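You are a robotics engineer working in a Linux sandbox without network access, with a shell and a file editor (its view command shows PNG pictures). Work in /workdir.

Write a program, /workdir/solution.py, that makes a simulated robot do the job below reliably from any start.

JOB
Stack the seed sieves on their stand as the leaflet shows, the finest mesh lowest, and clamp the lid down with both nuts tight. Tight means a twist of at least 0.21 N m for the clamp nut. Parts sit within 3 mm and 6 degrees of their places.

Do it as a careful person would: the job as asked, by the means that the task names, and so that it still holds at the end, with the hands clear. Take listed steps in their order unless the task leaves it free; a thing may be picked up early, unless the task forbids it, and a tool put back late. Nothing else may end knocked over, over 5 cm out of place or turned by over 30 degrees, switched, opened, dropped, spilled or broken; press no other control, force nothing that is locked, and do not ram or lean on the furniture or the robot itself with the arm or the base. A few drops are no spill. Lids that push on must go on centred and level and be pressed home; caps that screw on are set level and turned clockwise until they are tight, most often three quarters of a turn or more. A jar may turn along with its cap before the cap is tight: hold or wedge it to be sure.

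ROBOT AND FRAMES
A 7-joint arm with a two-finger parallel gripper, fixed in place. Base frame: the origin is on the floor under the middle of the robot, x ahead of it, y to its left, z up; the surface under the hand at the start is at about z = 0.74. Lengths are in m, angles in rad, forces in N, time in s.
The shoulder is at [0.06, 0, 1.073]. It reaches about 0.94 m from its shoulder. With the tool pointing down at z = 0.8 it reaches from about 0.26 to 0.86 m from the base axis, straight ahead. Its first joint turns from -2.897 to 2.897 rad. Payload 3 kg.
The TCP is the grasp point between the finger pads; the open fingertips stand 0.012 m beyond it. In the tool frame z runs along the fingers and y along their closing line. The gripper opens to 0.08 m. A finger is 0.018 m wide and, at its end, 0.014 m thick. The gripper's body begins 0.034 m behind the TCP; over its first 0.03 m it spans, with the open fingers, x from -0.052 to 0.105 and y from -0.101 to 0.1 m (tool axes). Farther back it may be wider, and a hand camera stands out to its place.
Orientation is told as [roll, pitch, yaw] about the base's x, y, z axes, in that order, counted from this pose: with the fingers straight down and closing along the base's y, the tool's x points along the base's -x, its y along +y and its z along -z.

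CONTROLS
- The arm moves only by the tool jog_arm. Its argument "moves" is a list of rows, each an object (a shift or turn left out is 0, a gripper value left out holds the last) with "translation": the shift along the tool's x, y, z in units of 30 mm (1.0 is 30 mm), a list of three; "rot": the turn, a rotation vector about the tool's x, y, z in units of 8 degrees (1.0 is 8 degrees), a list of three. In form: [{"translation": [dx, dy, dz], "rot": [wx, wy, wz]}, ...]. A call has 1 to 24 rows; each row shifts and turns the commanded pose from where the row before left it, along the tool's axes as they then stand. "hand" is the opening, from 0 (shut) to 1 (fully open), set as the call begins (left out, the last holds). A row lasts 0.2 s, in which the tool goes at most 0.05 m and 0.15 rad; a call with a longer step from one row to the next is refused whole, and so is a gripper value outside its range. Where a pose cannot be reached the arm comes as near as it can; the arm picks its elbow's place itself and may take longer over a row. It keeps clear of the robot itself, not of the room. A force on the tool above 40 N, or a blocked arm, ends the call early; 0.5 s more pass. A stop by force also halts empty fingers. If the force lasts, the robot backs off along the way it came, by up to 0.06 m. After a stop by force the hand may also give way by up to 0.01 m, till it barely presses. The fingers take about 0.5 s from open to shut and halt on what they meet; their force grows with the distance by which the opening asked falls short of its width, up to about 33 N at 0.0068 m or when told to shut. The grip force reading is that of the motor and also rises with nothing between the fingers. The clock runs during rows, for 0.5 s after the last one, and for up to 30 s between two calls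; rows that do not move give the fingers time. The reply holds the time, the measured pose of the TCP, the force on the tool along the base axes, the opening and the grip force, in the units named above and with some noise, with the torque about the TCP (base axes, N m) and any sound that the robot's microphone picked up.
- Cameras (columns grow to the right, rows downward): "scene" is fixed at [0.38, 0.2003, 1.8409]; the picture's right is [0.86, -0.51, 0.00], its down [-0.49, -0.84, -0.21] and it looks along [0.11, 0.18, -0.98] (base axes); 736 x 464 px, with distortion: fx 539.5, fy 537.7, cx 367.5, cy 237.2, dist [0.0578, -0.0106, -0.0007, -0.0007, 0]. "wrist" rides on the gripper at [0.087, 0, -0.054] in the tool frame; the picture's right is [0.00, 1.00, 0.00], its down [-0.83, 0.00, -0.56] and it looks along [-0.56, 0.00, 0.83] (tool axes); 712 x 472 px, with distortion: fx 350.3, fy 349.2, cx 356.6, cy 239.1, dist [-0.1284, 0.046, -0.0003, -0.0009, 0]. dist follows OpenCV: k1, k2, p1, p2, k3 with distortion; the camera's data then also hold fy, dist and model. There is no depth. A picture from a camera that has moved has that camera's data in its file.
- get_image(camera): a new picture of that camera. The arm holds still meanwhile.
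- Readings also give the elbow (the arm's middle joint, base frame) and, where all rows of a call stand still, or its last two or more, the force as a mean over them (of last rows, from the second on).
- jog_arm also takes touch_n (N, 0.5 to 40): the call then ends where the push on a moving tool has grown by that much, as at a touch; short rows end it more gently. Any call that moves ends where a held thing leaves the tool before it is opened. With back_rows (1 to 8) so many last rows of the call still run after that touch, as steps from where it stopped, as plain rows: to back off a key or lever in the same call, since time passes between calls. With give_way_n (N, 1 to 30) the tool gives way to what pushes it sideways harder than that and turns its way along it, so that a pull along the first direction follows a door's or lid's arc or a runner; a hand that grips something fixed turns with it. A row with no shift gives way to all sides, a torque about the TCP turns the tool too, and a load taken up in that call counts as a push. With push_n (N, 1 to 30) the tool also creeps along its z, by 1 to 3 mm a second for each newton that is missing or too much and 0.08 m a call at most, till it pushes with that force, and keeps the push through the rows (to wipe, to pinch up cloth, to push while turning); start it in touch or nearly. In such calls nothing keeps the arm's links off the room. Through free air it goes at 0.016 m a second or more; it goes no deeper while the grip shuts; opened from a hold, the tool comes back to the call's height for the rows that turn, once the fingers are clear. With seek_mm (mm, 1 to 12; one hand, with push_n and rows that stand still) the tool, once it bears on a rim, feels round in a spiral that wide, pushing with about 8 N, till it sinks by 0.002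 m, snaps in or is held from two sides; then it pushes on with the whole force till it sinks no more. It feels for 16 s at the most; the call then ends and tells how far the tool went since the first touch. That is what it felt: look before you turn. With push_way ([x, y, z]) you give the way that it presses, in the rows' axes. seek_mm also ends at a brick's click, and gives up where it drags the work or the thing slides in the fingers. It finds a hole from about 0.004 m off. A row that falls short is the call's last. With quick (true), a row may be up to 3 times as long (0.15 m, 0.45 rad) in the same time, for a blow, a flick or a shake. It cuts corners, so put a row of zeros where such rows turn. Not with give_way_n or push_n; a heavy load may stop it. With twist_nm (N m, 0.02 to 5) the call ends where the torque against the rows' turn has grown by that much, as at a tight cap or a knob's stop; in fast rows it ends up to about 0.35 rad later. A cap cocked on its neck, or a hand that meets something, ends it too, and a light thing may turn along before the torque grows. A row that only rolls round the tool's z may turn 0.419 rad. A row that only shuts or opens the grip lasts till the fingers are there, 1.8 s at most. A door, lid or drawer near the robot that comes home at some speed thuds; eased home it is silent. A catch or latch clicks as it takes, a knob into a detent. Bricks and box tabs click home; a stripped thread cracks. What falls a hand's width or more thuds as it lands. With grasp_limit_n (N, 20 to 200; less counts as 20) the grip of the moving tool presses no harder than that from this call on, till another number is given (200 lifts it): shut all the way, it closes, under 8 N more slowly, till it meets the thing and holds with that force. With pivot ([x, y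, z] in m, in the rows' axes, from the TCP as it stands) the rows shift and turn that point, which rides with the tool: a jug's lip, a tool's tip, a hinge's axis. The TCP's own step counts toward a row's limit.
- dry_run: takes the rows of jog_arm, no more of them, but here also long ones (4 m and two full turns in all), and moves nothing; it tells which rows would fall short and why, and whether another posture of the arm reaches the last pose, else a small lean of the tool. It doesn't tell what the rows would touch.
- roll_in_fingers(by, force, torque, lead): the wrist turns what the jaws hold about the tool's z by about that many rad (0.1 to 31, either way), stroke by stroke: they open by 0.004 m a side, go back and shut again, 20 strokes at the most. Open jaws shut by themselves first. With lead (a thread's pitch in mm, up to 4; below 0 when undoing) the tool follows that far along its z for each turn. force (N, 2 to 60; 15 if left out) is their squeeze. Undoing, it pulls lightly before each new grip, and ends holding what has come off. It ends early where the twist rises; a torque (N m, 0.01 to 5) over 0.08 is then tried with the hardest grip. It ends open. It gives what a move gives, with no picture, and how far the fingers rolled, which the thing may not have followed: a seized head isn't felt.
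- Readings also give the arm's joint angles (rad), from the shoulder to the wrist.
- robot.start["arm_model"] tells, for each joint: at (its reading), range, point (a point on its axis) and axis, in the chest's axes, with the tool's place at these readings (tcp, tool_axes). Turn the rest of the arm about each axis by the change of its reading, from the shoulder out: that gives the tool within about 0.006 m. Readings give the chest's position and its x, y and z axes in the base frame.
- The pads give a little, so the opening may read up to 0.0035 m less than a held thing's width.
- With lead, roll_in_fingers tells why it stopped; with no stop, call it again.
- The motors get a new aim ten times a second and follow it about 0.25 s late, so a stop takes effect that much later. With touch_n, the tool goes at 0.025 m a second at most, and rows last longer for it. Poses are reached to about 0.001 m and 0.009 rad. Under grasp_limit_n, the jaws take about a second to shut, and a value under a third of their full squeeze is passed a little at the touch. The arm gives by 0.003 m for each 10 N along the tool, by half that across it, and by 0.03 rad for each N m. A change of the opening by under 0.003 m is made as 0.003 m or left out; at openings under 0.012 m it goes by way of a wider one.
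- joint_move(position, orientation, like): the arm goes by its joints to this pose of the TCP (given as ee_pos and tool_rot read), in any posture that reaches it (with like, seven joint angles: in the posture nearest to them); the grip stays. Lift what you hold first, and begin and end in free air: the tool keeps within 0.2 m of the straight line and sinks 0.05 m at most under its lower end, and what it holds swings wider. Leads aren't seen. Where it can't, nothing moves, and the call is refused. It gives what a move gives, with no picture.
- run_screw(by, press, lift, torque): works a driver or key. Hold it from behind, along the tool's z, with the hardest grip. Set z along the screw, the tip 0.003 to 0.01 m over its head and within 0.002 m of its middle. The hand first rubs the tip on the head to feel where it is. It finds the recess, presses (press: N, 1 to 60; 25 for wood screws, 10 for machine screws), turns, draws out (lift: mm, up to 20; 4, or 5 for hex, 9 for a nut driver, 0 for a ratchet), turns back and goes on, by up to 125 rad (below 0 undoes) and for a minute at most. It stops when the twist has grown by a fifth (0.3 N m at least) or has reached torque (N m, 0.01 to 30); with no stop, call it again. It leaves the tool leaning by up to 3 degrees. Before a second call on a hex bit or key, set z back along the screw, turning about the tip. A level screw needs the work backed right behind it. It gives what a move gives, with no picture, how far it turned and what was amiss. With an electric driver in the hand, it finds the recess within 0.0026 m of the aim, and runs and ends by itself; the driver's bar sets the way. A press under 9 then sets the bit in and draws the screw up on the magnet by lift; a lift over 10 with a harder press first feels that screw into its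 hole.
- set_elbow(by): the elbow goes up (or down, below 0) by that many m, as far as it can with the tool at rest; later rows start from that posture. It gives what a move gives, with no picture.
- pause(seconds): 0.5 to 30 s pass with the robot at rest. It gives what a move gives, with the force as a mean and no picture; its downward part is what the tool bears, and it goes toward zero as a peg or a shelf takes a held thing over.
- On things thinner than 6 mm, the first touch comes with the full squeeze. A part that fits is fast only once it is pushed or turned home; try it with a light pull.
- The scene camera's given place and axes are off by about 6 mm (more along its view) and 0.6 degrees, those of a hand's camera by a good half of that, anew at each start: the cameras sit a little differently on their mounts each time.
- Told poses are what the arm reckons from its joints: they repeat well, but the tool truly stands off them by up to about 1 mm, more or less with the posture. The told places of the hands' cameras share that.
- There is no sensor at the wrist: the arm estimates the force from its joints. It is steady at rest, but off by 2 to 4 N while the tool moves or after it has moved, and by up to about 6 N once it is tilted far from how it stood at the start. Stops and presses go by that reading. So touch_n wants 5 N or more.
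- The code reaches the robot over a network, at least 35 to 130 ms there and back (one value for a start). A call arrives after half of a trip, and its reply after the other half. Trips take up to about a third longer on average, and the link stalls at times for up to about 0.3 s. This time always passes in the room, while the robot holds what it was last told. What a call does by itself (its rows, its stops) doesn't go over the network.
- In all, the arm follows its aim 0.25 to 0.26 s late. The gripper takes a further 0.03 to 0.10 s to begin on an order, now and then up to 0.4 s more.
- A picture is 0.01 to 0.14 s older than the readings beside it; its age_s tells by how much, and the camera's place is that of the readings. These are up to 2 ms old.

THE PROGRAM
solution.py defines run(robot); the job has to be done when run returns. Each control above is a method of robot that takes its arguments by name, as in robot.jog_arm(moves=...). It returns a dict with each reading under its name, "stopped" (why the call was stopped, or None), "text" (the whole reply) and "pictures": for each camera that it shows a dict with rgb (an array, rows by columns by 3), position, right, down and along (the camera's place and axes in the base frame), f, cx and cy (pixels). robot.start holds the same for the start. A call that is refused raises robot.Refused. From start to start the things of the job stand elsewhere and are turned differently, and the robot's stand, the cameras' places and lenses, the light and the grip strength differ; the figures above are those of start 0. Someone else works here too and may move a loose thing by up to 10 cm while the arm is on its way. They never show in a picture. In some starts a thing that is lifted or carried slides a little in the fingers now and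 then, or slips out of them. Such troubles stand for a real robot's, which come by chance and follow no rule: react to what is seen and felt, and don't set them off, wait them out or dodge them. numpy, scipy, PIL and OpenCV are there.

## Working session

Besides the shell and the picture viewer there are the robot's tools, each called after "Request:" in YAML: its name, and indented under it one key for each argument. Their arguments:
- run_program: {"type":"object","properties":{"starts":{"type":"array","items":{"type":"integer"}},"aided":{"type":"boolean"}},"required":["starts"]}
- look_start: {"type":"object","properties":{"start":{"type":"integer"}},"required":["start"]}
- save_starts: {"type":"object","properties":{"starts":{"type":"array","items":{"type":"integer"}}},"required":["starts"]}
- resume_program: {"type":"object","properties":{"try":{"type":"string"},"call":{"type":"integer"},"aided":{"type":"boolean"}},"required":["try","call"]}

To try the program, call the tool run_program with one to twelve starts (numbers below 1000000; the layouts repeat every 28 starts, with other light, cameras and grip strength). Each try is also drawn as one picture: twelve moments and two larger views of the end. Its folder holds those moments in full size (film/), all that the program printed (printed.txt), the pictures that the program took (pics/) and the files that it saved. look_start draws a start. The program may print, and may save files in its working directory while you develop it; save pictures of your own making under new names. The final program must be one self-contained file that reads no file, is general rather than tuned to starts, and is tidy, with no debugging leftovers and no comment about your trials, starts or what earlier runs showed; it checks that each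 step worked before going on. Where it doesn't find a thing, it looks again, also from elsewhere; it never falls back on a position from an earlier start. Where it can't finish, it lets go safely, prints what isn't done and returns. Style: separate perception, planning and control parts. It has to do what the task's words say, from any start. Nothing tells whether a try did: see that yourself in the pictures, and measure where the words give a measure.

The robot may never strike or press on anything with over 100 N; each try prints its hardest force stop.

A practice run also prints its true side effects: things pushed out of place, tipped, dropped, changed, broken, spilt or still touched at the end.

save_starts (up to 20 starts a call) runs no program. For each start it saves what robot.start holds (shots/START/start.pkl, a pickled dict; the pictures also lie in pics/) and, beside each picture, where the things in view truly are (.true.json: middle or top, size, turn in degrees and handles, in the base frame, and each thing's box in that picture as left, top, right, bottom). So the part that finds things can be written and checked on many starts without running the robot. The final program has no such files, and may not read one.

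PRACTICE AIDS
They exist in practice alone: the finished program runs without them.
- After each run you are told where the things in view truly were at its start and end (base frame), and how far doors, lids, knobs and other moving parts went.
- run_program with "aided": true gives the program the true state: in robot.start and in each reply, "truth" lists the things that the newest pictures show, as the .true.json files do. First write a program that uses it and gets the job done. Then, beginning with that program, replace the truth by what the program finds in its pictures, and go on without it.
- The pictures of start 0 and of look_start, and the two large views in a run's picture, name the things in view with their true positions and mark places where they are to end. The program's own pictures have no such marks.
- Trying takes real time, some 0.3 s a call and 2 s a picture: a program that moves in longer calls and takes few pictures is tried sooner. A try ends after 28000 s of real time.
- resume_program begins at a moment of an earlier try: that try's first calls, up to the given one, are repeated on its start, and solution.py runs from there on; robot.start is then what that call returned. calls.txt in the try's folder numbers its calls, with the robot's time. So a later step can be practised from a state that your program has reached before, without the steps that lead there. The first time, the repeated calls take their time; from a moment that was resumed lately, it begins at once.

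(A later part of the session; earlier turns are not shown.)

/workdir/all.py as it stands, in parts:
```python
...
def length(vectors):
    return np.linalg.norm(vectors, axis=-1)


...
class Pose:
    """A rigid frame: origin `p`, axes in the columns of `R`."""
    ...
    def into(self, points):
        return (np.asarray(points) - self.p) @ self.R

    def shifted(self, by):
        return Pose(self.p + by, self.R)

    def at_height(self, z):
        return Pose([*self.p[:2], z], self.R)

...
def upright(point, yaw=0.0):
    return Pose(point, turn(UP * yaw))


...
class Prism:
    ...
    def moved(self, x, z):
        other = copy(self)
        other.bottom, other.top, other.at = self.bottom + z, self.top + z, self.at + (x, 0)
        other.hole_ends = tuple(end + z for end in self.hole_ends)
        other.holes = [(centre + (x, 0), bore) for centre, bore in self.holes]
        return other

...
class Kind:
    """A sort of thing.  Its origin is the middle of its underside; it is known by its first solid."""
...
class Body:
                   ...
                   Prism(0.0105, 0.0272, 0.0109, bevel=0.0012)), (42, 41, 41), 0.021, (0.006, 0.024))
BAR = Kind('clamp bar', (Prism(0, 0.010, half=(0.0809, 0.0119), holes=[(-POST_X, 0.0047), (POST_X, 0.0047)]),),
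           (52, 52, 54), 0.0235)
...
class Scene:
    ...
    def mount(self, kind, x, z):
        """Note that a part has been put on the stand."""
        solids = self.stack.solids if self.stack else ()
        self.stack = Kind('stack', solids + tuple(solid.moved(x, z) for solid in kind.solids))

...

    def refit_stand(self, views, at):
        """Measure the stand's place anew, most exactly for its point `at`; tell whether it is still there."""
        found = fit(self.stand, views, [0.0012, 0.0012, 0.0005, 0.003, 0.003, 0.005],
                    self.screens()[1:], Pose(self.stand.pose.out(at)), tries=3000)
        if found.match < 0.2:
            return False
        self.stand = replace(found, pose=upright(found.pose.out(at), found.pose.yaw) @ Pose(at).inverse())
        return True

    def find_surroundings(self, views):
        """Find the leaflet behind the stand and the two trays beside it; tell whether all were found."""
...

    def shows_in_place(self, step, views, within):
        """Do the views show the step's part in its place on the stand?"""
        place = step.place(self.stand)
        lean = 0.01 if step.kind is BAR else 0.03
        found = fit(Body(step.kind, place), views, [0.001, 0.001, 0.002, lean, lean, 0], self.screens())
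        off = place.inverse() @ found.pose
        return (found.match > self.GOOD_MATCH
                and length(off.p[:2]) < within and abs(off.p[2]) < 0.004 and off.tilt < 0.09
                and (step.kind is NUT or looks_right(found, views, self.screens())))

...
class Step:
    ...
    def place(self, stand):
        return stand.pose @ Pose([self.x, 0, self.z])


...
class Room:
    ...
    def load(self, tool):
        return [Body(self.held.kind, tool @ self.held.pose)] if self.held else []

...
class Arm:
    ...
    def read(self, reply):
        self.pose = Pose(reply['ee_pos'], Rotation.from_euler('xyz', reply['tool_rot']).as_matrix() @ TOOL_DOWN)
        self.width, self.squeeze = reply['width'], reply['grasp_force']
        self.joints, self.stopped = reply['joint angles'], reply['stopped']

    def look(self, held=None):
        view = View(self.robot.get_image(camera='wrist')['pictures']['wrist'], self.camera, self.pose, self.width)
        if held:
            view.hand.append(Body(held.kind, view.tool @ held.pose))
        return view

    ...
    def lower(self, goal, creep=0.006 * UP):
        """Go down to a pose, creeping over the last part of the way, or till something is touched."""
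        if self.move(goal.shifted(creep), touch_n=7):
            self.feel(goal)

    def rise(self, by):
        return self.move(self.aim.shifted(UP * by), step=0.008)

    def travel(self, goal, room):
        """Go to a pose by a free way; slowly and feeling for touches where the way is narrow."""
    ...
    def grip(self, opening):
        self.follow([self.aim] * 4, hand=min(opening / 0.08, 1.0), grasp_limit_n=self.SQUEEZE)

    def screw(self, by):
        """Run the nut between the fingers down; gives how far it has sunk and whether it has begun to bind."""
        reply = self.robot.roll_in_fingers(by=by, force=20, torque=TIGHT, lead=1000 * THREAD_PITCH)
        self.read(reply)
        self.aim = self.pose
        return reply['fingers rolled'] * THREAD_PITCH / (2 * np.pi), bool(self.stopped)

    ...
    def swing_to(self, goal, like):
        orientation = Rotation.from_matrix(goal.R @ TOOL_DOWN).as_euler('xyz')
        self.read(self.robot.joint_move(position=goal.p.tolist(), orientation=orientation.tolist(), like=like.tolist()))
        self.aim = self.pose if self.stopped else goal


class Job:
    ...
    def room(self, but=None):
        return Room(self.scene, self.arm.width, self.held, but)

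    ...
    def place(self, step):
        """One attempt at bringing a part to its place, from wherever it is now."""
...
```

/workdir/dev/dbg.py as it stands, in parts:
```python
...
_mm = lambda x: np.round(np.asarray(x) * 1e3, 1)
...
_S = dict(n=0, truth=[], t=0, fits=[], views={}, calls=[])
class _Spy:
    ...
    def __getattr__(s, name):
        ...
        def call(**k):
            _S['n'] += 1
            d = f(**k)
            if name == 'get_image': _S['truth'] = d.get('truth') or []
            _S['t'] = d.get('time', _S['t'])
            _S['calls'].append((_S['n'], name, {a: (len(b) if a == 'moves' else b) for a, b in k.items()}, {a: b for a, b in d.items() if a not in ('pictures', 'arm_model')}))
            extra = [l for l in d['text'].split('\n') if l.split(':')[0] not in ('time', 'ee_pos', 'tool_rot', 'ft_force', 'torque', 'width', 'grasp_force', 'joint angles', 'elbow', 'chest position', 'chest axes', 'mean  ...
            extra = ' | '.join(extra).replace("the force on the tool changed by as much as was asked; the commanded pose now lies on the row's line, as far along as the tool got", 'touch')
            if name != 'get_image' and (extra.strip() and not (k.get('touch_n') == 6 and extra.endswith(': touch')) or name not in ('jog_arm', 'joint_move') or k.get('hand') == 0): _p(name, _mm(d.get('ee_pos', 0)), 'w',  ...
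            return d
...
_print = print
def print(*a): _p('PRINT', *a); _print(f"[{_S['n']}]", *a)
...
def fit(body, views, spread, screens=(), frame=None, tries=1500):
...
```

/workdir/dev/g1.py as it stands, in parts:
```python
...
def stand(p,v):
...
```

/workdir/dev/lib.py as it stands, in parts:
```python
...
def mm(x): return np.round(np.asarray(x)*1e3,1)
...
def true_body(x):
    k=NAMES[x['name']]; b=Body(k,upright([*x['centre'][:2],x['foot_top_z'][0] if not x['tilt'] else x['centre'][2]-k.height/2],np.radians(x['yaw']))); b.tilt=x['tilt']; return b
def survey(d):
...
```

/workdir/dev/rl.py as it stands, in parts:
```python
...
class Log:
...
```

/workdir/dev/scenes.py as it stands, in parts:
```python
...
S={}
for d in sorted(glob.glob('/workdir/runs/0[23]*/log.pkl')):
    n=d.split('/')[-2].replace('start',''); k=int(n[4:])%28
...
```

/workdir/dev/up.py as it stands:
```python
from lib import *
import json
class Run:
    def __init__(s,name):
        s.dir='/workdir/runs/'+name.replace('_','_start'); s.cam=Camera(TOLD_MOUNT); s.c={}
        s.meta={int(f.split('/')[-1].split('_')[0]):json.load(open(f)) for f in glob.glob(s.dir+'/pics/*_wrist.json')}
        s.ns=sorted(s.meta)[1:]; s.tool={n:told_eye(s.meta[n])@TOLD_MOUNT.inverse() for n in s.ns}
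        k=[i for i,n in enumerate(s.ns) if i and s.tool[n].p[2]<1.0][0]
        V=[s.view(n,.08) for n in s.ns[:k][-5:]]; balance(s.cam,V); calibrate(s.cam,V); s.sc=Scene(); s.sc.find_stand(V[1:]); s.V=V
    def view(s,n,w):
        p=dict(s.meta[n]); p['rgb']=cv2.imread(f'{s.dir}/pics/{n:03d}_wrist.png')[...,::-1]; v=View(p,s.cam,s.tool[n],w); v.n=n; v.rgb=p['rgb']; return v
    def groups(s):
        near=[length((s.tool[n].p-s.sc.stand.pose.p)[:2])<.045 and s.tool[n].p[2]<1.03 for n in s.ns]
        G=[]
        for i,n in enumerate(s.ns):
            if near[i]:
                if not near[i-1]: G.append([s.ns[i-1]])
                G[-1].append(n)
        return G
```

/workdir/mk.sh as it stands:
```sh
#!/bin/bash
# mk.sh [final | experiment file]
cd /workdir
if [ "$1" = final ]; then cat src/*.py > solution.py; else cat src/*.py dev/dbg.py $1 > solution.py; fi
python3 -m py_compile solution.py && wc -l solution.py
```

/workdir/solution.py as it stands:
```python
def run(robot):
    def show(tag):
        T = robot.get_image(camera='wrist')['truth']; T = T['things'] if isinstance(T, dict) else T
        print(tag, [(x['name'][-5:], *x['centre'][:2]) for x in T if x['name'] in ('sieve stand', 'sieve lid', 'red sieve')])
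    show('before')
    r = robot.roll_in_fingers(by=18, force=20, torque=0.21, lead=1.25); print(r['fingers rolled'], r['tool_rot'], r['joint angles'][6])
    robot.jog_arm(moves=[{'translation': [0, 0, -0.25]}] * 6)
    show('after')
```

```bash
cd /workdir && sed -i "/show('before')/d" solution.py && cd dev && cat > t38.py <<'EOF'
from rl import *
A=[]
for f in sorted(glob.glob('/workdir/runs/0[23]*/log.pkl')):
    d=pickle.load(open(f,'rb'))
    F=[x for x in d['fits'] if x['who']=='shows_in_place']
    row=np.full((7,4),np.nan)
    for x in F:
        names=[k.name for k in NESTING]
        if x['end'][0] not in names: continue
        T=d['views'][x['n']]['truth']; T=T['things'] if isinstance(T,dict) else T
        T={t['name']:t for t in T}; nm='sieve lid' if x['end'][0]=='lid' else x['end'][0]
        if nm not in T or 'sieve stand' not in T: continue
        R=np.array(x['start'][3]); o=(np.subtract(T[nm]['centre'],T['sieve stand']['centre'])@R)[:2]*1e3
        if length(o)<3: row[names.index(x['end'][0])]=np.r_[o,(np.subtract(x['end'][2],x['start'][2])@R)[:2]*1e3]
    if np.isfinite(row).any(): A.append(row)
A=np.array(A); print(len(A)); print(np.c_[np.nanmean(A,0),np.nanstd(A,0)].round(2)); print({k:T[k]['foot_top_z'] for k in T if k in('sieve lid','clamp bar','red sieve')})
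EOF
python3 t38.py
```

```text
38
[[ 0.02  0.16  0.15  0.26  0.57  0.45  0.32  0.44]
 [ 0.18  0.29 -0.13  0.24  0.56  0.61  0.38  0.45]
 [ 0.02  0.36 -0.11  0.4   0.56  0.56  0.46  0.54]
 [ 0.06  0.29  0.36  0.3   0.53  0.63  0.46  0.36]
 [-0.05  0.18  0.12  0.35  0.54  0.38  0.51  0.31]
 [ 0.15  0.23  0.1   0.29  0.51  0.4   0.38  0.35]
 [-0.43  0.41 -0.02  0.26  0.66  0.59  0.61  0.43]]
{'red sieve': [0.876, 0.906], 'sieve lid': [0.9, 0.927], 'clamp bar': [0.753, 0.763]}
```

Request:
resume_program:
  try: "032_start115"
  call: 345
  aided: true

```text
start 115: the program ran to its end; ended at 672 s after 3 calls; force stops 0; side effects: none; picture: runs/039_start115/film.png
truly, at the start (base frame, m): sieve stand middle [0.562, 0.38, 0.846], turned -63.0 degrees; catch pan middle [0.558, 0.569, 0.76], turned -58.0 degrees; blue sieve middle [0.334, 0.7, 0.76], turned -12.0 degrees; green sieve middle [0.502, 0.658, 0.76], turned -58.0 degrees; yellow sieve middle [0.472, 0.496, 0.76], turned 109.0 degrees; orange sieve middle [0.447, 0.748, 0.76], turned -58.0 degrees; red sieve middle [0.409, 0.601, 0.76], turned -58.0 degrees; sieve lid middle [0.685, 0.247, 0.758], turned 69.0 degrees; clamp bar middle [0.707, 0.079, 0.758], turned -58.0 degrees; steel washer middle [0.78, 0.113, 0.754], turned -58.0 degrees; steel washer middle [0.811, 0.062, 0.754], turned -58.0 degrees; clamp nut middle [0.787, 0.204, 0.752], turned -132.0 degrees; clamp nut middle [0.835, 0.176, 0.752], turned 108.0 degrees
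truly, at the end (base frame, m): sieve stand middle [0.562, 0.38, 0.846], turned -63.0 degrees; catch pan middle [0.562, 0.381, 0.771], turned -13.0 degrees; blue sieve middle [0.563, 0.381, 0.795], turned -63.0 degrees; green sieve middle [0.563, 0.381, 0.819], turned -98.0 degrees; yellow sieve middle [0.563, 0.381, 0.843], turned 116.0 degrees; orange sieve middle [0.564, 0.382, 0.867], turned -105.0 degrees; red sieve middle [0.564, 0.381, 0.891], turned -102.0 degrees; sieve lid middle [0.564, 0.382, 0.913], turned 84.0 degrees; clamp bar middle [0.562, 0.38, 0.932], turned -63.0 degrees; steel washer middle [0.592, 0.322, 0.938], turned -54.0 degrees; steel washer middle [0.532, 0.439, 0.938], turned -53.0 degrees; clamp nut middle [0.532, 0.439, 0.947], turned 53.0 degrees; clamp nut middle [0.835, 0.176, 0.752], turned 108.0 degrees; sieve tray middle [0.456, 0.629, 0.744], turned -58.0 degrees; sieve leaflet middle [0.875, 0.489, 0.873], turned -53.0 degrees; clamp parts tray middle [0.744, 0.161, 0.746], turned -58.0 degrees
17.279 [0.004, -0.012, -1.103] 1.854
after [('stand', 0.562, 0.38), ('sieve', 0.564, 0.381), ('e lid', 0.564, 0.382)]
```

```bash
cd /workdir && ls runs/039_start115/film | tr '\n' ' '; sed -i "s/by=18/by=2.6/" solution.py
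```

```text
00_607s.png 01_607s.png 02_607s.png 03_670s.png 04_670s.png 05_670s.png 06_670s.png 07_670s.png 08_670s.png 09_672s.png 10_672s.png 11_672s.png 
```

Request:
resume_program:
  try: "032_start115"
  call: 345
  aided: true

```text
start 115: the program ran to its end; ended at 627 s after 3 calls; force stops 0; side effects: none; picture: runs/040_start115/film.png
truly, at the start (base frame, m): sieve stand middle [0.562, 0.38, 0.846], turned -63.0 degrees; catch pan middle [0.558, 0.569, 0.76], turned -58.0 degrees; blue sieve middle [0.334, 0.7, 0.76], turned -12.0 degrees; green sieve middle [0.502, 0.658, 0.76], turned -58.0 degrees; yellow sieve middle [0.472, 0.496, 0.76], turned 109.0 degrees; orange sieve middle [0.447, 0.748, 0.76], turned -58.0 degrees; red sieve middle [0.409, 0.601, 0.76], turned -58.0 degrees; sieve lid middle [0.685, 0.247, 0.758], turned 69.0 degrees; clamp bar middle [0.707, 0.079, 0.758], turned -58.0 degrees; steel washer middle [0.78, 0.113, 0.754], turned -58.0 degrees; steel washer middle [0.811, 0.062, 0.754], turned -58.0 degrees; clamp nut middle [0.787, 0.204, 0.752], turned -132.0 degrees; clamp nut middle [0.835, 0.176, 0.752], turned 108.0 degrees
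truly, at the end (base frame, m): sieve stand middle [0.562, 0.38, 0.846], turned -63.0 degrees; catch pan middle [0.562, 0.381, 0.771], turned -13.0 degrees; blue sieve middle [0.562, 0.381, 0.795], turned -63.0 degrees; green sieve middle [0.563, 0.38, 0.819], turned -98.0 degrees; yellow sieve middle [0.562, 0.381, 0.843], turned 116.0 degrees; orange sieve middle [0.562, 0.381, 0.867], turned -105.0 degrees; red sieve middle [0.562, 0.381, 0.891], turned -102.0 degrees; sieve lid middle [0.562, 0.381, 0.913], turned 84.0 degrees; clamp bar middle [0.562, 0.38, 0.932], turned -63.0 degrees; steel washer middle [0.592, 0.322, 0.938], turned -50.0 degrees; steel washer middle [0.532, 0.439, 0.938], turned -55.0 degrees; clamp nut middle [0.532, 0.439, 0.95], turned 177.0 degrees; clamp nut middle [0.835, 0.176, 0.752], turned 108.0 degrees; sieve tray middle [0.456, 0.629, 0.744], turned -58.0 degrees; sieve leaflet middle [0.875, 0.489, 0.873], turned -53.0 degrees; clamp parts tray middle [0.744, 0.161, 0.746], turned -58.0 degrees
2.601 [-0.003, -0.002, -0.007] 0.757
after [('stand', 0.562, 0.38), ('sieve', 0.562, 0.381), ('e lid', 0.562, 0.381)]
```

```bash
cd /workdir/dev && python3 - <<'EOF'
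from rl import *
L=Log('037_115'); R=upright((0,0,0),np.radians(-63)).R
for n,c,k,d in L.calls:
    if c=='roll_in_fingers':
        p=L.calls[n-2][3]; print(mm(np.subtract(d['ee_pos'],p['ee_pos'])@R),d['fingers rolled'],np.round(np.array(d['mean force'])@R,1),end=';')
A=[]
for f in sorted(glob.glob('/workdir/runs/0[23]*/log.pkl')):
    if '037' in f: continue
    d=pickle.load(open(f,'rb')); C=d['calls']
    S=[x for x in d['fits'] if x['who']=='refit_stand']
    for n,c,k,r in C:
        if c=='roll_in_fingers' and S: A.append(mm(np.subtract(r['ee_pos'],C[n-2][3]['ee_pos'])@np.array(S[-1]['end'][3])))
A=np.array(A); print(); print(len(A),A.mean(0),A.std(0),abs(A).max(0))
EOF
```

```text
[ 0.2 -0.4 -2.8] 17.279 [-0.1 -0.7  0.2];[-0.4 -0.5 -2.4] 14.8 [0.1 1.4 1.8];[ 0.2 -0.  -1.8] 14.8 [ 0.9  1.  -0.2];[-0.4  0.1 -3.8] 14.8 [ 0.4  0.2 -0.4];[-0.5 -0.2 -1.4] 14.8 [-1.4 -0.4  1.5];[-0.1  0.3 -2.7] 14.8 [-0.2  0.  -0.8];[-0.1 -1.2 -1.9] 14.8 [-0.1  0.3 -1.3];[-0.5  0.  -2.1] 14.8 [-1.6  0.8  0. ];[-1.5 -0.3 -0.2] 14.8 [1.2 2.3 1.2];[ 0.8  0.3 -1.2] 14.8 [-0.1 -1.7  0.4];[ 0.1 -2.  -2.2] 14.8 [ 1.  -1.   0.6];[-0.3  1.  -2.4] 14.8 [0.4 2.2 0.5];[-2.2 -1.3 -1.2] 14.8 [ 0.2 -0.5  1.1];[ 1.8  0.1 -3.5] 14.8 [-1.   2.5  1.2];[-0.5 -1.  -2.4] 14.8 [ 0.4 -0.6 -2.1];[-0.5  3.  -1.3] 14.8 [-1.1  0.1 -0.8];
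174 [-0.05229885  0.00689655 -2.30747126] [0.50225972 0.48619874 1.53977959] [1.5 1.7 4.6]
```

```bash
cd /workdir/dev && python3 - <<'EOF' > /tmp/state.txt
from up import *
R=Run('032_115'); sc=R.sc; sc.find_surroundings(R.V[1:])
f=lambda p:'Pose(%s,%s)'%(p.p.tolist(),p.R.tolist())
print(f"\n_TOLD={f(R.cam.told_mount)}\n_MOUNT={f(R.cam.mount)}\n_GAINS={R.cam.gains.tolist()}\n_STAND={f(sc.stand.pose)}\n_LEAF={f(sc.leaflet.pose)}")
EOF
cat /tmp/state.txt - > jolt2.py <<'EOF'
CYCLES = 25
MODES = [dict(by=14.8, force=20, torque=.21, lead=1.25), dict(by=-14.8, force=6), dict(by=14.8, force=6, torque=.21, lead=1.25), dict(by=-14.8, force=20)]
def experiment(robot):
    robot.start = {**robot.start, 'pictures': robot.get_image(camera='wrist')['pictures']}
    job = Job(robot); arm, sc = job.arm, job.scene
    if 'arm_model' not in robot.start: Arm.settle = lambda s: None
    arm.swing_to(arm.pose.shifted(UP * 0.001), np.array(arm.joints))
    arm.camera.told_mount, arm.camera.mount, arm.camera.gains = _TOLD, _MOUNT, np.float32(_GAINS)
    sc.stand, sc.leaflet = Body(STAND, _STAND), Body(LEAFLET, _LEAF)
    for s in STEPS[:-1]: sc.mount(s.kind, s.x, s.z)
    step = STEPS[-2]; how = HANDLING[NUT]; z = [step.z - .0034]
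    bar = Kind('s', tuple(x.moved(0, SHOULDER_Z) for x in BAR.solids))
    def hold(): return upright([step.x, 0, z[0]], how.facing) @ Pose(how.point, TOOL_DOWN)
    def lid():
        arm.travel((sc.stand.pose @ hold()).at_height(1.0), job.room()); arm.grip(how.opening)
        v = arm.look(); sc.refit_stand([v], (step.x, 0, z[0])); place = STEPS[6].place(sc.stand)
        f = fit(Body(LID, place), [v], [.0015, .0015, .0003, 0, 0, 0], [sc.stand, Body(bar, sc.stand.pose)])
        T = _S['truth']; T = T['things'] if isinstance(T, dict) else T
        z[0] = max(x['centre'][2] for x in T if x['name'] == 'clamp nut') - .7475
        return _mm(place.into(f.pose.p)[:2]), _mm(sc.stand.pose.out((step.x, 0, 0)) @ _STAND.R)[:2]
    arm.rise(0.04); a = lid(); _print('start', a[0]); rec = []
    for c in range(CYCLES):
        for i, mode in enumerate(MODES):
            arm.lower(sc.stand.pose @ hold()); t, p = _S['t'], arm.pose.p
            r = robot.roll_in_fingers(**mode); arm.read(r); arm.aim = arm.pose; t = _S['t'] - t; p = _mm((arm.pose.p - p) @ _STAND.R)
            if arm.width < .03: arm.grip(.04)
            arm.rise(0.04); b = lid(); rec.append([*(b[0] - a[0]), *(b[1] - a[1]), *p, t, r['fingers rolled'], z[0] * 1e3]); a = b
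            if length(rec[-1][:2]) > .35 or r['stopped'] and c < 3: _print(c, i, np.round(rec[-1], 1), 'lid', a[0], str(r['stopped'])[:60])
        if not .1995 < z[0] < .2055: break
    rec = np.reshape(rec, (-1, len(MODES), 10)); _print(len(rec), rec.mean(0).round(2), rec.std(0).round(2), sep='\n')
EOF
cd ..; ./mk.sh dev/jolt2.py
```

```text
1838 solution.py
```

Request:
resume_program:
  try: "032_start115"
  call: 345
  aided: true

```text
start 115: the program ran to its end; ended at 7570 s after 1070 calls; force stops 0; side effects: none; picture: runs/041_start115/film.png
truly, at the start (base frame, m): sieve stand middle [0.562, 0.38, 0.846], turned -63.0 degrees; catch pan middle [0.558, 0.569, 0.76], turned -58.0 degrees; blue sieve middle [0.334, 0.7, 0.76], turned -12.0 degrees; green sieve middle [0.502, 0.658, 0.76], turned -58.0 degrees; yellow sieve middle [0.472, 0.496, 0.76], turned 109.0 degrees; orange sieve middle [0.447, 0.748, 0.76], turned -58.0 degrees; red sieve middle [0.409, 0.601, 0.76], turned -58.0 degrees; sieve lid middle [0.685, 0.247, 0.758], turned 69.0 degrees; clamp bar middle [0.707, 0.079, 0.758], turned -58.0 degrees; steel washer middle [0.78, 0.113, 0.754], turned -58.0 degrees; steel washer middle [0.811, 0.062, 0.754], turned -58.0 degrees; clamp nut middle [0.787, 0.204, 0.752], turned -132.0 degrees; clamp nut middle [0.835, 0.176, 0.752], turned 108.0 degrees
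truly, at the end (base frame, m): sieve stand middle [0.561, 0.386, 0.846], turned -60.0 degrees; catch pan middle [0.562, 0.387, 0.771], turned -11.0 degrees; blue sieve middle [0.562, 0.387, 0.795], turned -61.0 degrees; green sieve middle [0.563, 0.387, 0.819], turned -95.0 degrees; yellow sieve middle [0.563, 0.387, 0.843], turned 119.0 degrees; orange sieve middle [0.563, 0.388, 0.867], turned -102.0 degrees; red sieve middle [0.564, 0.388, 0.891], turned -100.0 degrees; sieve lid middle [0.564, 0.388, 0.913], turned 86.0 degrees; clamp bar middle [0.56, 0.386, 0.932], turned -60.0 degrees; steel washer middle [0.594, 0.329, 0.938], turned -56.0 degrees; steel washer middle [0.529, 0.443, 0.938], turned -65.0 degrees; clamp nut middle [0.528, 0.443, 0.951], turned 46.0 degrees; clamp nut middle [0.835, 0.176, 0.752], turned 108.0 degrees; sieve tray middle [0.456, 0.629, 0.744], turned -58.0 degrees; sieve leaflet middle [0.875, 0.489, 0.873], turned -53.0 degrees; clamp parts tray middle [0.744, 0.161, 0.746], turned -58.0 degrees
start [-0.1  0.2]
0 0 [ -0.2   0.4   0.    0.1   0.    0.   -2.   59.9  14.8 200.5] lid [-0.3  0.6] None
0 2 [ -0.1   2.2   0.2   0.5  -0.4   0.3  -2.2  58.5  14.8 200.5] lid [-0.3  3.1] None
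7 2 [ -0.1   0.8   0.1   0.2   0.1  -0.3  -2.5  58.   14.8 200.5] lid [-0.7  3.1] None
9 3 [ -0.2  -0.5  -0.3  -0.1   0.2  -0.5   1.6  50.9 -14.8 203.5] lid [-0.7  3. ] None
14 0 [  0.1  -0.4  -0.1   0.1   0.3   0.1  -1.3  60.   14.8 200.5] lid [-1.   2.8] None
20 2 [  0.1  -0.5  -0.2   0.   -0.1  -0.5  -1.6  59.6  14.1 200.5] lid [-0.9  2.2] None
21 2 [  0.   -0.5   0.2   0.1  -0.7  -0.5  -1.5  58.6  14.8 200.5] lid [-0.9  1.6] None
23 0 [  0.4   1.9   0.1   0.3  -0.    0.6  -1.6  60.2  14.8 200.5] lid [-0.6  3.2] None
24 3 [  0.2   0.4   0.    0.2  -0.1  -0.3   2.1  50.7 -14.8 203.5] lid [-0.5  3.3] None
25
[[ -0.01   0.03   0.02   0.07  -0.24  -0.08  -1.85  59.78  14.8  200.5 ]
 [  0.02   0.03  -0.12  -0.14  -0.    -0.12   2.12  50.72 -14.8  203.5 ]
 [ -0.02   0.01   0.02   0.1   -0.15  -0.27  -1.77  58.77  14.75 200.5 ]
 [ -0.     0.05  -0.12  -0.07  -0.16  -0.36   2.04  50.74 -14.8  203.5 ]]
[[0.13 0.41 0.14 0.23 0.39 0.37 0.78 0.31 0.   0.  ]
 [0.09 0.14 0.17 0.17 0.36 0.36 0.41 3.11 0.   0.  ]
 [0.08 0.51 0.15 0.21 0.42 0.45 0.59 1.93 0.18 0.  ]
 [0.09 0.17 0.18 0.24 0.41 0.39 0.36 0.18 0.   0.  ]]
```

```bash
cd /workdir/dev && python3 - <<'EOF'
s=open('jolt2.py').read()
i=s.index('CYCLES = 25'); j=s.index('def experiment')
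s=s[:i]+"CYCLES = 45\nMODES = [dict(by=14.8, force=20, torque=.21, lead=3.0), dict(by=-14.8, force=20)]\n"+s[j:]
s=s.replace("    for c in range(CYCLES):\n","    for c in range(CYCLES):\n        if c == 33: MODES[0]['lead'] = 1.25; _print('control from here, lid', a[0])\n")
s=s.replace("_print(len(rec), rec.mean(0).round(2), rec.std(0).round(2), sep='\\n')","_print(len(rec), rec[:33].mean(0).round(2), rec[:33].std(0).round(2), rec[33:].mean(0).round(2), sep='\\n')")
open('jolt2.py','w').write(s)
EOF
cd ..; ./mk.sh dev/jolt2.py
```

```text
1839 solution.py
```

Request:
resume_program:
  try: "032_start115"
  call: 345
  aided: true

```text
start 115: the program ran to its end; ended at 6904 s after 971 calls; force stops 0; side effects: none; picture: runs/042_start115/film.png
truly, at the start (base frame, m): sieve stand middle [0.562, 0.38, 0.846], turned -63.0 degrees; catch pan middle [0.558, 0.569, 0.76], turned -58.0 degrees; blue sieve middle [0.334, 0.7, 0.76], turned -12.0 degrees; green sieve middle [0.502, 0.658, 0.76], turned -58.0 degrees; yellow sieve middle [0.472, 0.496, 0.76], turned 109.0 degrees; orange sieve middle [0.447, 0.748, 0.76], turned -58.0 degrees; red sieve middle [0.409, 0.601, 0.76], turned -58.0 degrees; sieve lid middle [0.685, 0.247, 0.758], turned 69.0 degrees; clamp bar middle [0.707, 0.079, 0.758], turned -58.0 degrees; steel washer middle [0.78, 0.113, 0.754], turned -58.0 degrees; steel washer middle [0.811, 0.062, 0.754], turned -58.0 degrees; clamp nut middle [0.787, 0.204, 0.752], turned -132.0 degrees; clamp nut middle [0.835, 0.176, 0.752], turned 108.0 degrees
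truly, at the end (base frame, m): sieve stand middle [0.561, 0.385, 0.846], turned -61.0 degrees; catch pan middle [0.562, 0.386, 0.771], turned -11.0 degrees; blue sieve middle [0.562, 0.386, 0.795], turned -61.0 degrees; green sieve middle [0.562, 0.386, 0.819], turned -96.0 degrees; yellow sieve middle [0.562, 0.387, 0.843], turned 118.0 degrees; orange sieve middle [0.562, 0.386, 0.867], turned -103.0 degrees; red sieve middle [0.562, 0.386, 0.891], turned -100.0 degrees; sieve lid middle [0.562, 0.386, 0.913], turned 86.0 degrees; clamp bar middle [0.561, 0.385, 0.932], turned -61.0 degrees; steel washer middle [0.593, 0.328, 0.938], turned -73.0 degrees; steel washer middle [0.529, 0.443, 0.938], turned -57.0 degrees; clamp nut middle [0.529, 0.443, 0.951], turned -44.0 degrees; clamp nut middle [0.835, 0.176, 0.752], turned 108.0 degrees; sieve tray middle [0.456, 0.629, 0.744], turned -58.0 degrees; sieve leaflet middle [0.875, 0.489, 0.873], turned -53.0 degrees; clamp parts tray middle [0.744, 0.161, 0.746], turned -58.0 degrees
start [-0.1  0.3]
0 0 [  0.    0.4   0.   -0.1   0.1   0.3  -1.9  59.9  14.8 200.5] lid [-0.1  0.7] None
1 0 [  0.    1.2   0.   -0.1  -0.4   0.2  -0.9  59.7  14.8 200.5] lid [-0.2  1.9] None
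2 0 [  0.    0.7   0.1   0.   -0.4  -0.5  -1.6  59.6  14.8 200.5] lid [-0.3  2.5] None
2 1 [ -0.2  -0.3  -0.2   0.1  -0.   -0.2   1.9  50.7 -14.8 203.5] lid [-0.5  2.2] None
9 0 [ -0.1   0.5  -0.1   0.    0.4  -0.1  -1.7  59.5  14.8 200.5] lid [-0.5  2.5] None
9 1 [ -0.2  -0.3  -0.1   0.2  -0.   -0.3   2.5  51.1 -14.8 203.5] lid [-0.7  2.2] None
14 0 [  0.1   1.2  -0.1   0.1  -0.7   0.6  -2.1  59.8  14.8 200.5] lid [-0.7  3.1] None
16 0 [  1.   -2.5   0.1   0.2  -0.2   0.4  -2.3  59.6  14.8 200.5] lid [0.4 1. ] None
24 1 [  0.1   0.4  -0.1  -0.3   0.4   0.4   1.   50.5 -14.8 203.5] lid [0.1 1.6] None
26 0 [ -0.2   1.    0.   -0.1  -0.4   0.2  -3.   59.5  14.8 200.5] lid [0.  2.7] None
control from here, lid [0.2 2.2]
43 0 [ -0.2  -0.3  -0.1   0.   -0.4   0.6  -2.5  59.8  14.8 200.5] lid [0.  1.5] None
45
[[  0.01   0.07   0.02  -0.05  -0.15  -0.03  -2.    59.77  14.8  200.5 ]
 [  0.    -0.01  -0.13   0.02  -0.06  -0.07   1.98  50.8  -14.8  203.5 ]]
[[0.19 0.59 0.15 0.2  0.44 0.37 0.59 0.36 0.   0.  ]
 [0.1  0.17 0.16 0.22 0.44 0.36 0.52 0.3  0.   0.  ]]
[[ -0.05  -0.07   0.03  -0.11   0.08   0.07  -1.86  59.67  14.8  200.5 ]
 [  0.04  -0.01  -0.1    0.12  -0.01  -0.1    2.19  50.73 -14.8  203.5 ]]
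```

```bash
cd /workdir; for d in runs/032_start11[2-5] runs/032_start123 runs/03[345]_* runs/036_start12[4-7] runs/036_start135 runs/03[789]* runs/04*; do echo "$d $(stat -c %y $d/solution.py | cut -c12-19) $(stat -c %y $d/film.png | cut -c12-19)"; done; cd dev; python3 - <<'EOF'
import pickle
d=pickle.load(open('/workdir/runs/035_start114/log.pkl','rb'))
for n,c,k,r in d['calls']:
    if c=='roll_in_fingers' and r['stopped']: print(r['stopped'],r['text'][-60:].replace('\n','|'))
d=pickle.load(open('/workdir/runs/042_start115/log.pkl','rb'))
for n,c,k,r in [x for x in d['calls'] if x[1]=='roll_in_fingers'][:4]: print(k,r['text'][-40:].replace('\n','|'),r['width'],r['joint angles'][6],d['calls'][n-2][3]['joint angles'][6])
EOF
grep -h "wrench" ../runs/035_start114/log.txt | cut -c1-200; grep -l roll_in_fingers ../runs/00*/solution.py | head -3;  grep -h "roll_in_fingers(" ../runs/0[01]*/solution.py | sort | uniq -c | cut -c1-170
```

```text
runs/032_start112 06:08:43 00:00:00
runs/032_start113 06:08:27 00:00:00
runs/032_start114 06:08:12 00:00:00
runs/032_start115 06:08:11 00:00:00
runs/032_start123 06:08:29 00:00:00
runs/033_start114 07:05:53 00:00:00
runs/034_start114 07:50:35 00:00:00
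runs/035_start114 07:51:13 00:00:00
runs/036_start124 08:31:16 00:00:00
runs/036_start125 08:31:15 00:00:00
runs/036_start126 08:31:31 00:00:00
runs/036_start127 08:31:28 00:00:00
runs/036_start135 08:30:57 00:00:00
runs/037_start115 09:19:33 00:00:00
runs/038_start115 11:09:24 00:00:00
runs/039_start115 11:23:54 00:00:00
runs/040_start115 11:26:58 00:00:00
runs/041_start115 11:28:47 00:00:00
runs/042_start115 16:17:29 00:00:00
the twist at the wrist rose to the torque asked for stopped: the twist at the wrist rose to the torque asked for
the twist at the wrist rose to the torque asked for stopped: the twist at the wrist rose to the torque asked for
{'by': 14.8, 'force': 20, 'torque': 0.21, 'lead': 3.0} 0, 1.0]]|fingers rolled: 14.8|strokes: 7 0.0412 -0.517 0.281
{'by': -14.8, 'force': 20} , 1.0]]|fingers rolled: -14.8|strokes: 6 0.042 -1.815 0.251
{'by': 14.8, 'force': 20, 'torque': 0.21, 'lead': 3.0} 0, 1.0]]|fingers rolled: 14.8|strokes: 7 0.0407 -0.531 0.271
{'by': -14.8, 'force': 20} , 1.0]]|fingers rolled: -14.8|strokes: 6 0.0416 -1.787 0.271
[383 745s]   wrench 0.40 26.8/0.05 27.0/0.32 27.2/0.25 27.2/0.31 26.9/0.23 26.3/0.26 25.5/0.25 25.5/0.49 25.5/0.6 26.0/0.58 26.7/0.28
[467 1021s]   wrench 0.39 27.2/0.24 27.2/0.39 26.9/0.3 26.3/0.16 25.4/0.16 25.5/0.67 25.6/0.66 26.3/0.53 26.9/0.27
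[482 1040s]   wrench 0.45 26.3/0.53 26.9/0.27 25.4/0.0 25.7/0.46 26.4/0.49 27.0/0.42
../runs/009_start8/solution.py
      4             arm.read(arm.robot.roll_in_fingers(by=18, force=20, torque=self.TORQUE, lead=1.25))
      1         d=a.upd(robot.roll_in_fingers(by=by,force=20,torque=.3,lead=1.25)); print(by,short(d)); a.see(nm)
      3         reply = self.robot.roll_in_fingers(by=by, force=20, torque=TIGHT, lead=1000 * THREAD_PITCH)
      5         self.read(self.robot.roll_in_fingers(by=by, force=20, torque=torque, lead=1000 * THREAD_PITCH))
      2     d=a.upd(robot.roll_in_fingers(by=31,force=20,torque=.3,lead=1.25)); print(short(d),yaw())
```

```bash
cd /workdir && cat mk.sh && wc -l src/* && ls runs | tail -30 && ls dev
```

```text
#!/bin/bash
# mk.sh [final | experiment file]
cd /workdir
if [ "$1" = final ]; then cat src/*.py > solution.py; else cat src/*.py dev/dbg.py $1 > solution.py; fi
python3 -m py_compile solution.py && wc -l solution.py
  123 src/a_geometry.py
  252 src/b_shapes.py
  190 src/c_view.py
   55 src/d_calib.py
  285 src/e_detect.py
  339 src/f_plan.py
  465 src/g_control.py
 1709 total
032_start115
032_start116
032_start117
032_start118
032_start119
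032_start120
032_start121
032_start122
032_start123
033_start114
034_start114
035_start114
036_start124
036_start125
036_start126
036_start127
036_start128
036_start129
036_start130
036_start131
036_start132
036_start133
036_start134
036_start135
037_start115
038_start115
039_start115
040_start115
041_start115
042_start115
askew.py
base.py
cal0.py
cal1.pkl
cal1.py
cal2.py
cam.py
dbg.py
drop.py
drop2.py
e1.py
e2.py
e3.py
e4.py
e5.py
e6.py
e7.py
e8.py
e9.py
ed.py
g1.py
geo.py
ih.py
jolt.py
jolt2.py
lay.py
lg.sh
lib.py
load.py
mounts.pkl
o0
o1
p1.py
p2.py
p3.py
p4.py
p5.py
pad1.py
rl.py
scenes.py
st.py
t1.py
t10.py
t11.py
t12.py
t13.py
t14.py
t15.py
t16.py
t17.py
t18.py
t19.py
t2.py
t20.py
t21.py
t22.py
t23.py
t24.py
t25.py
t3.py
t30.py
t31.py
t32.py
t33.py
t34.py
t35.py
t36.py
t37.py
t38.py
t4.py
t5.py
t6.py
t7.py
t8.py
t9.py
up.py
x1.py
```

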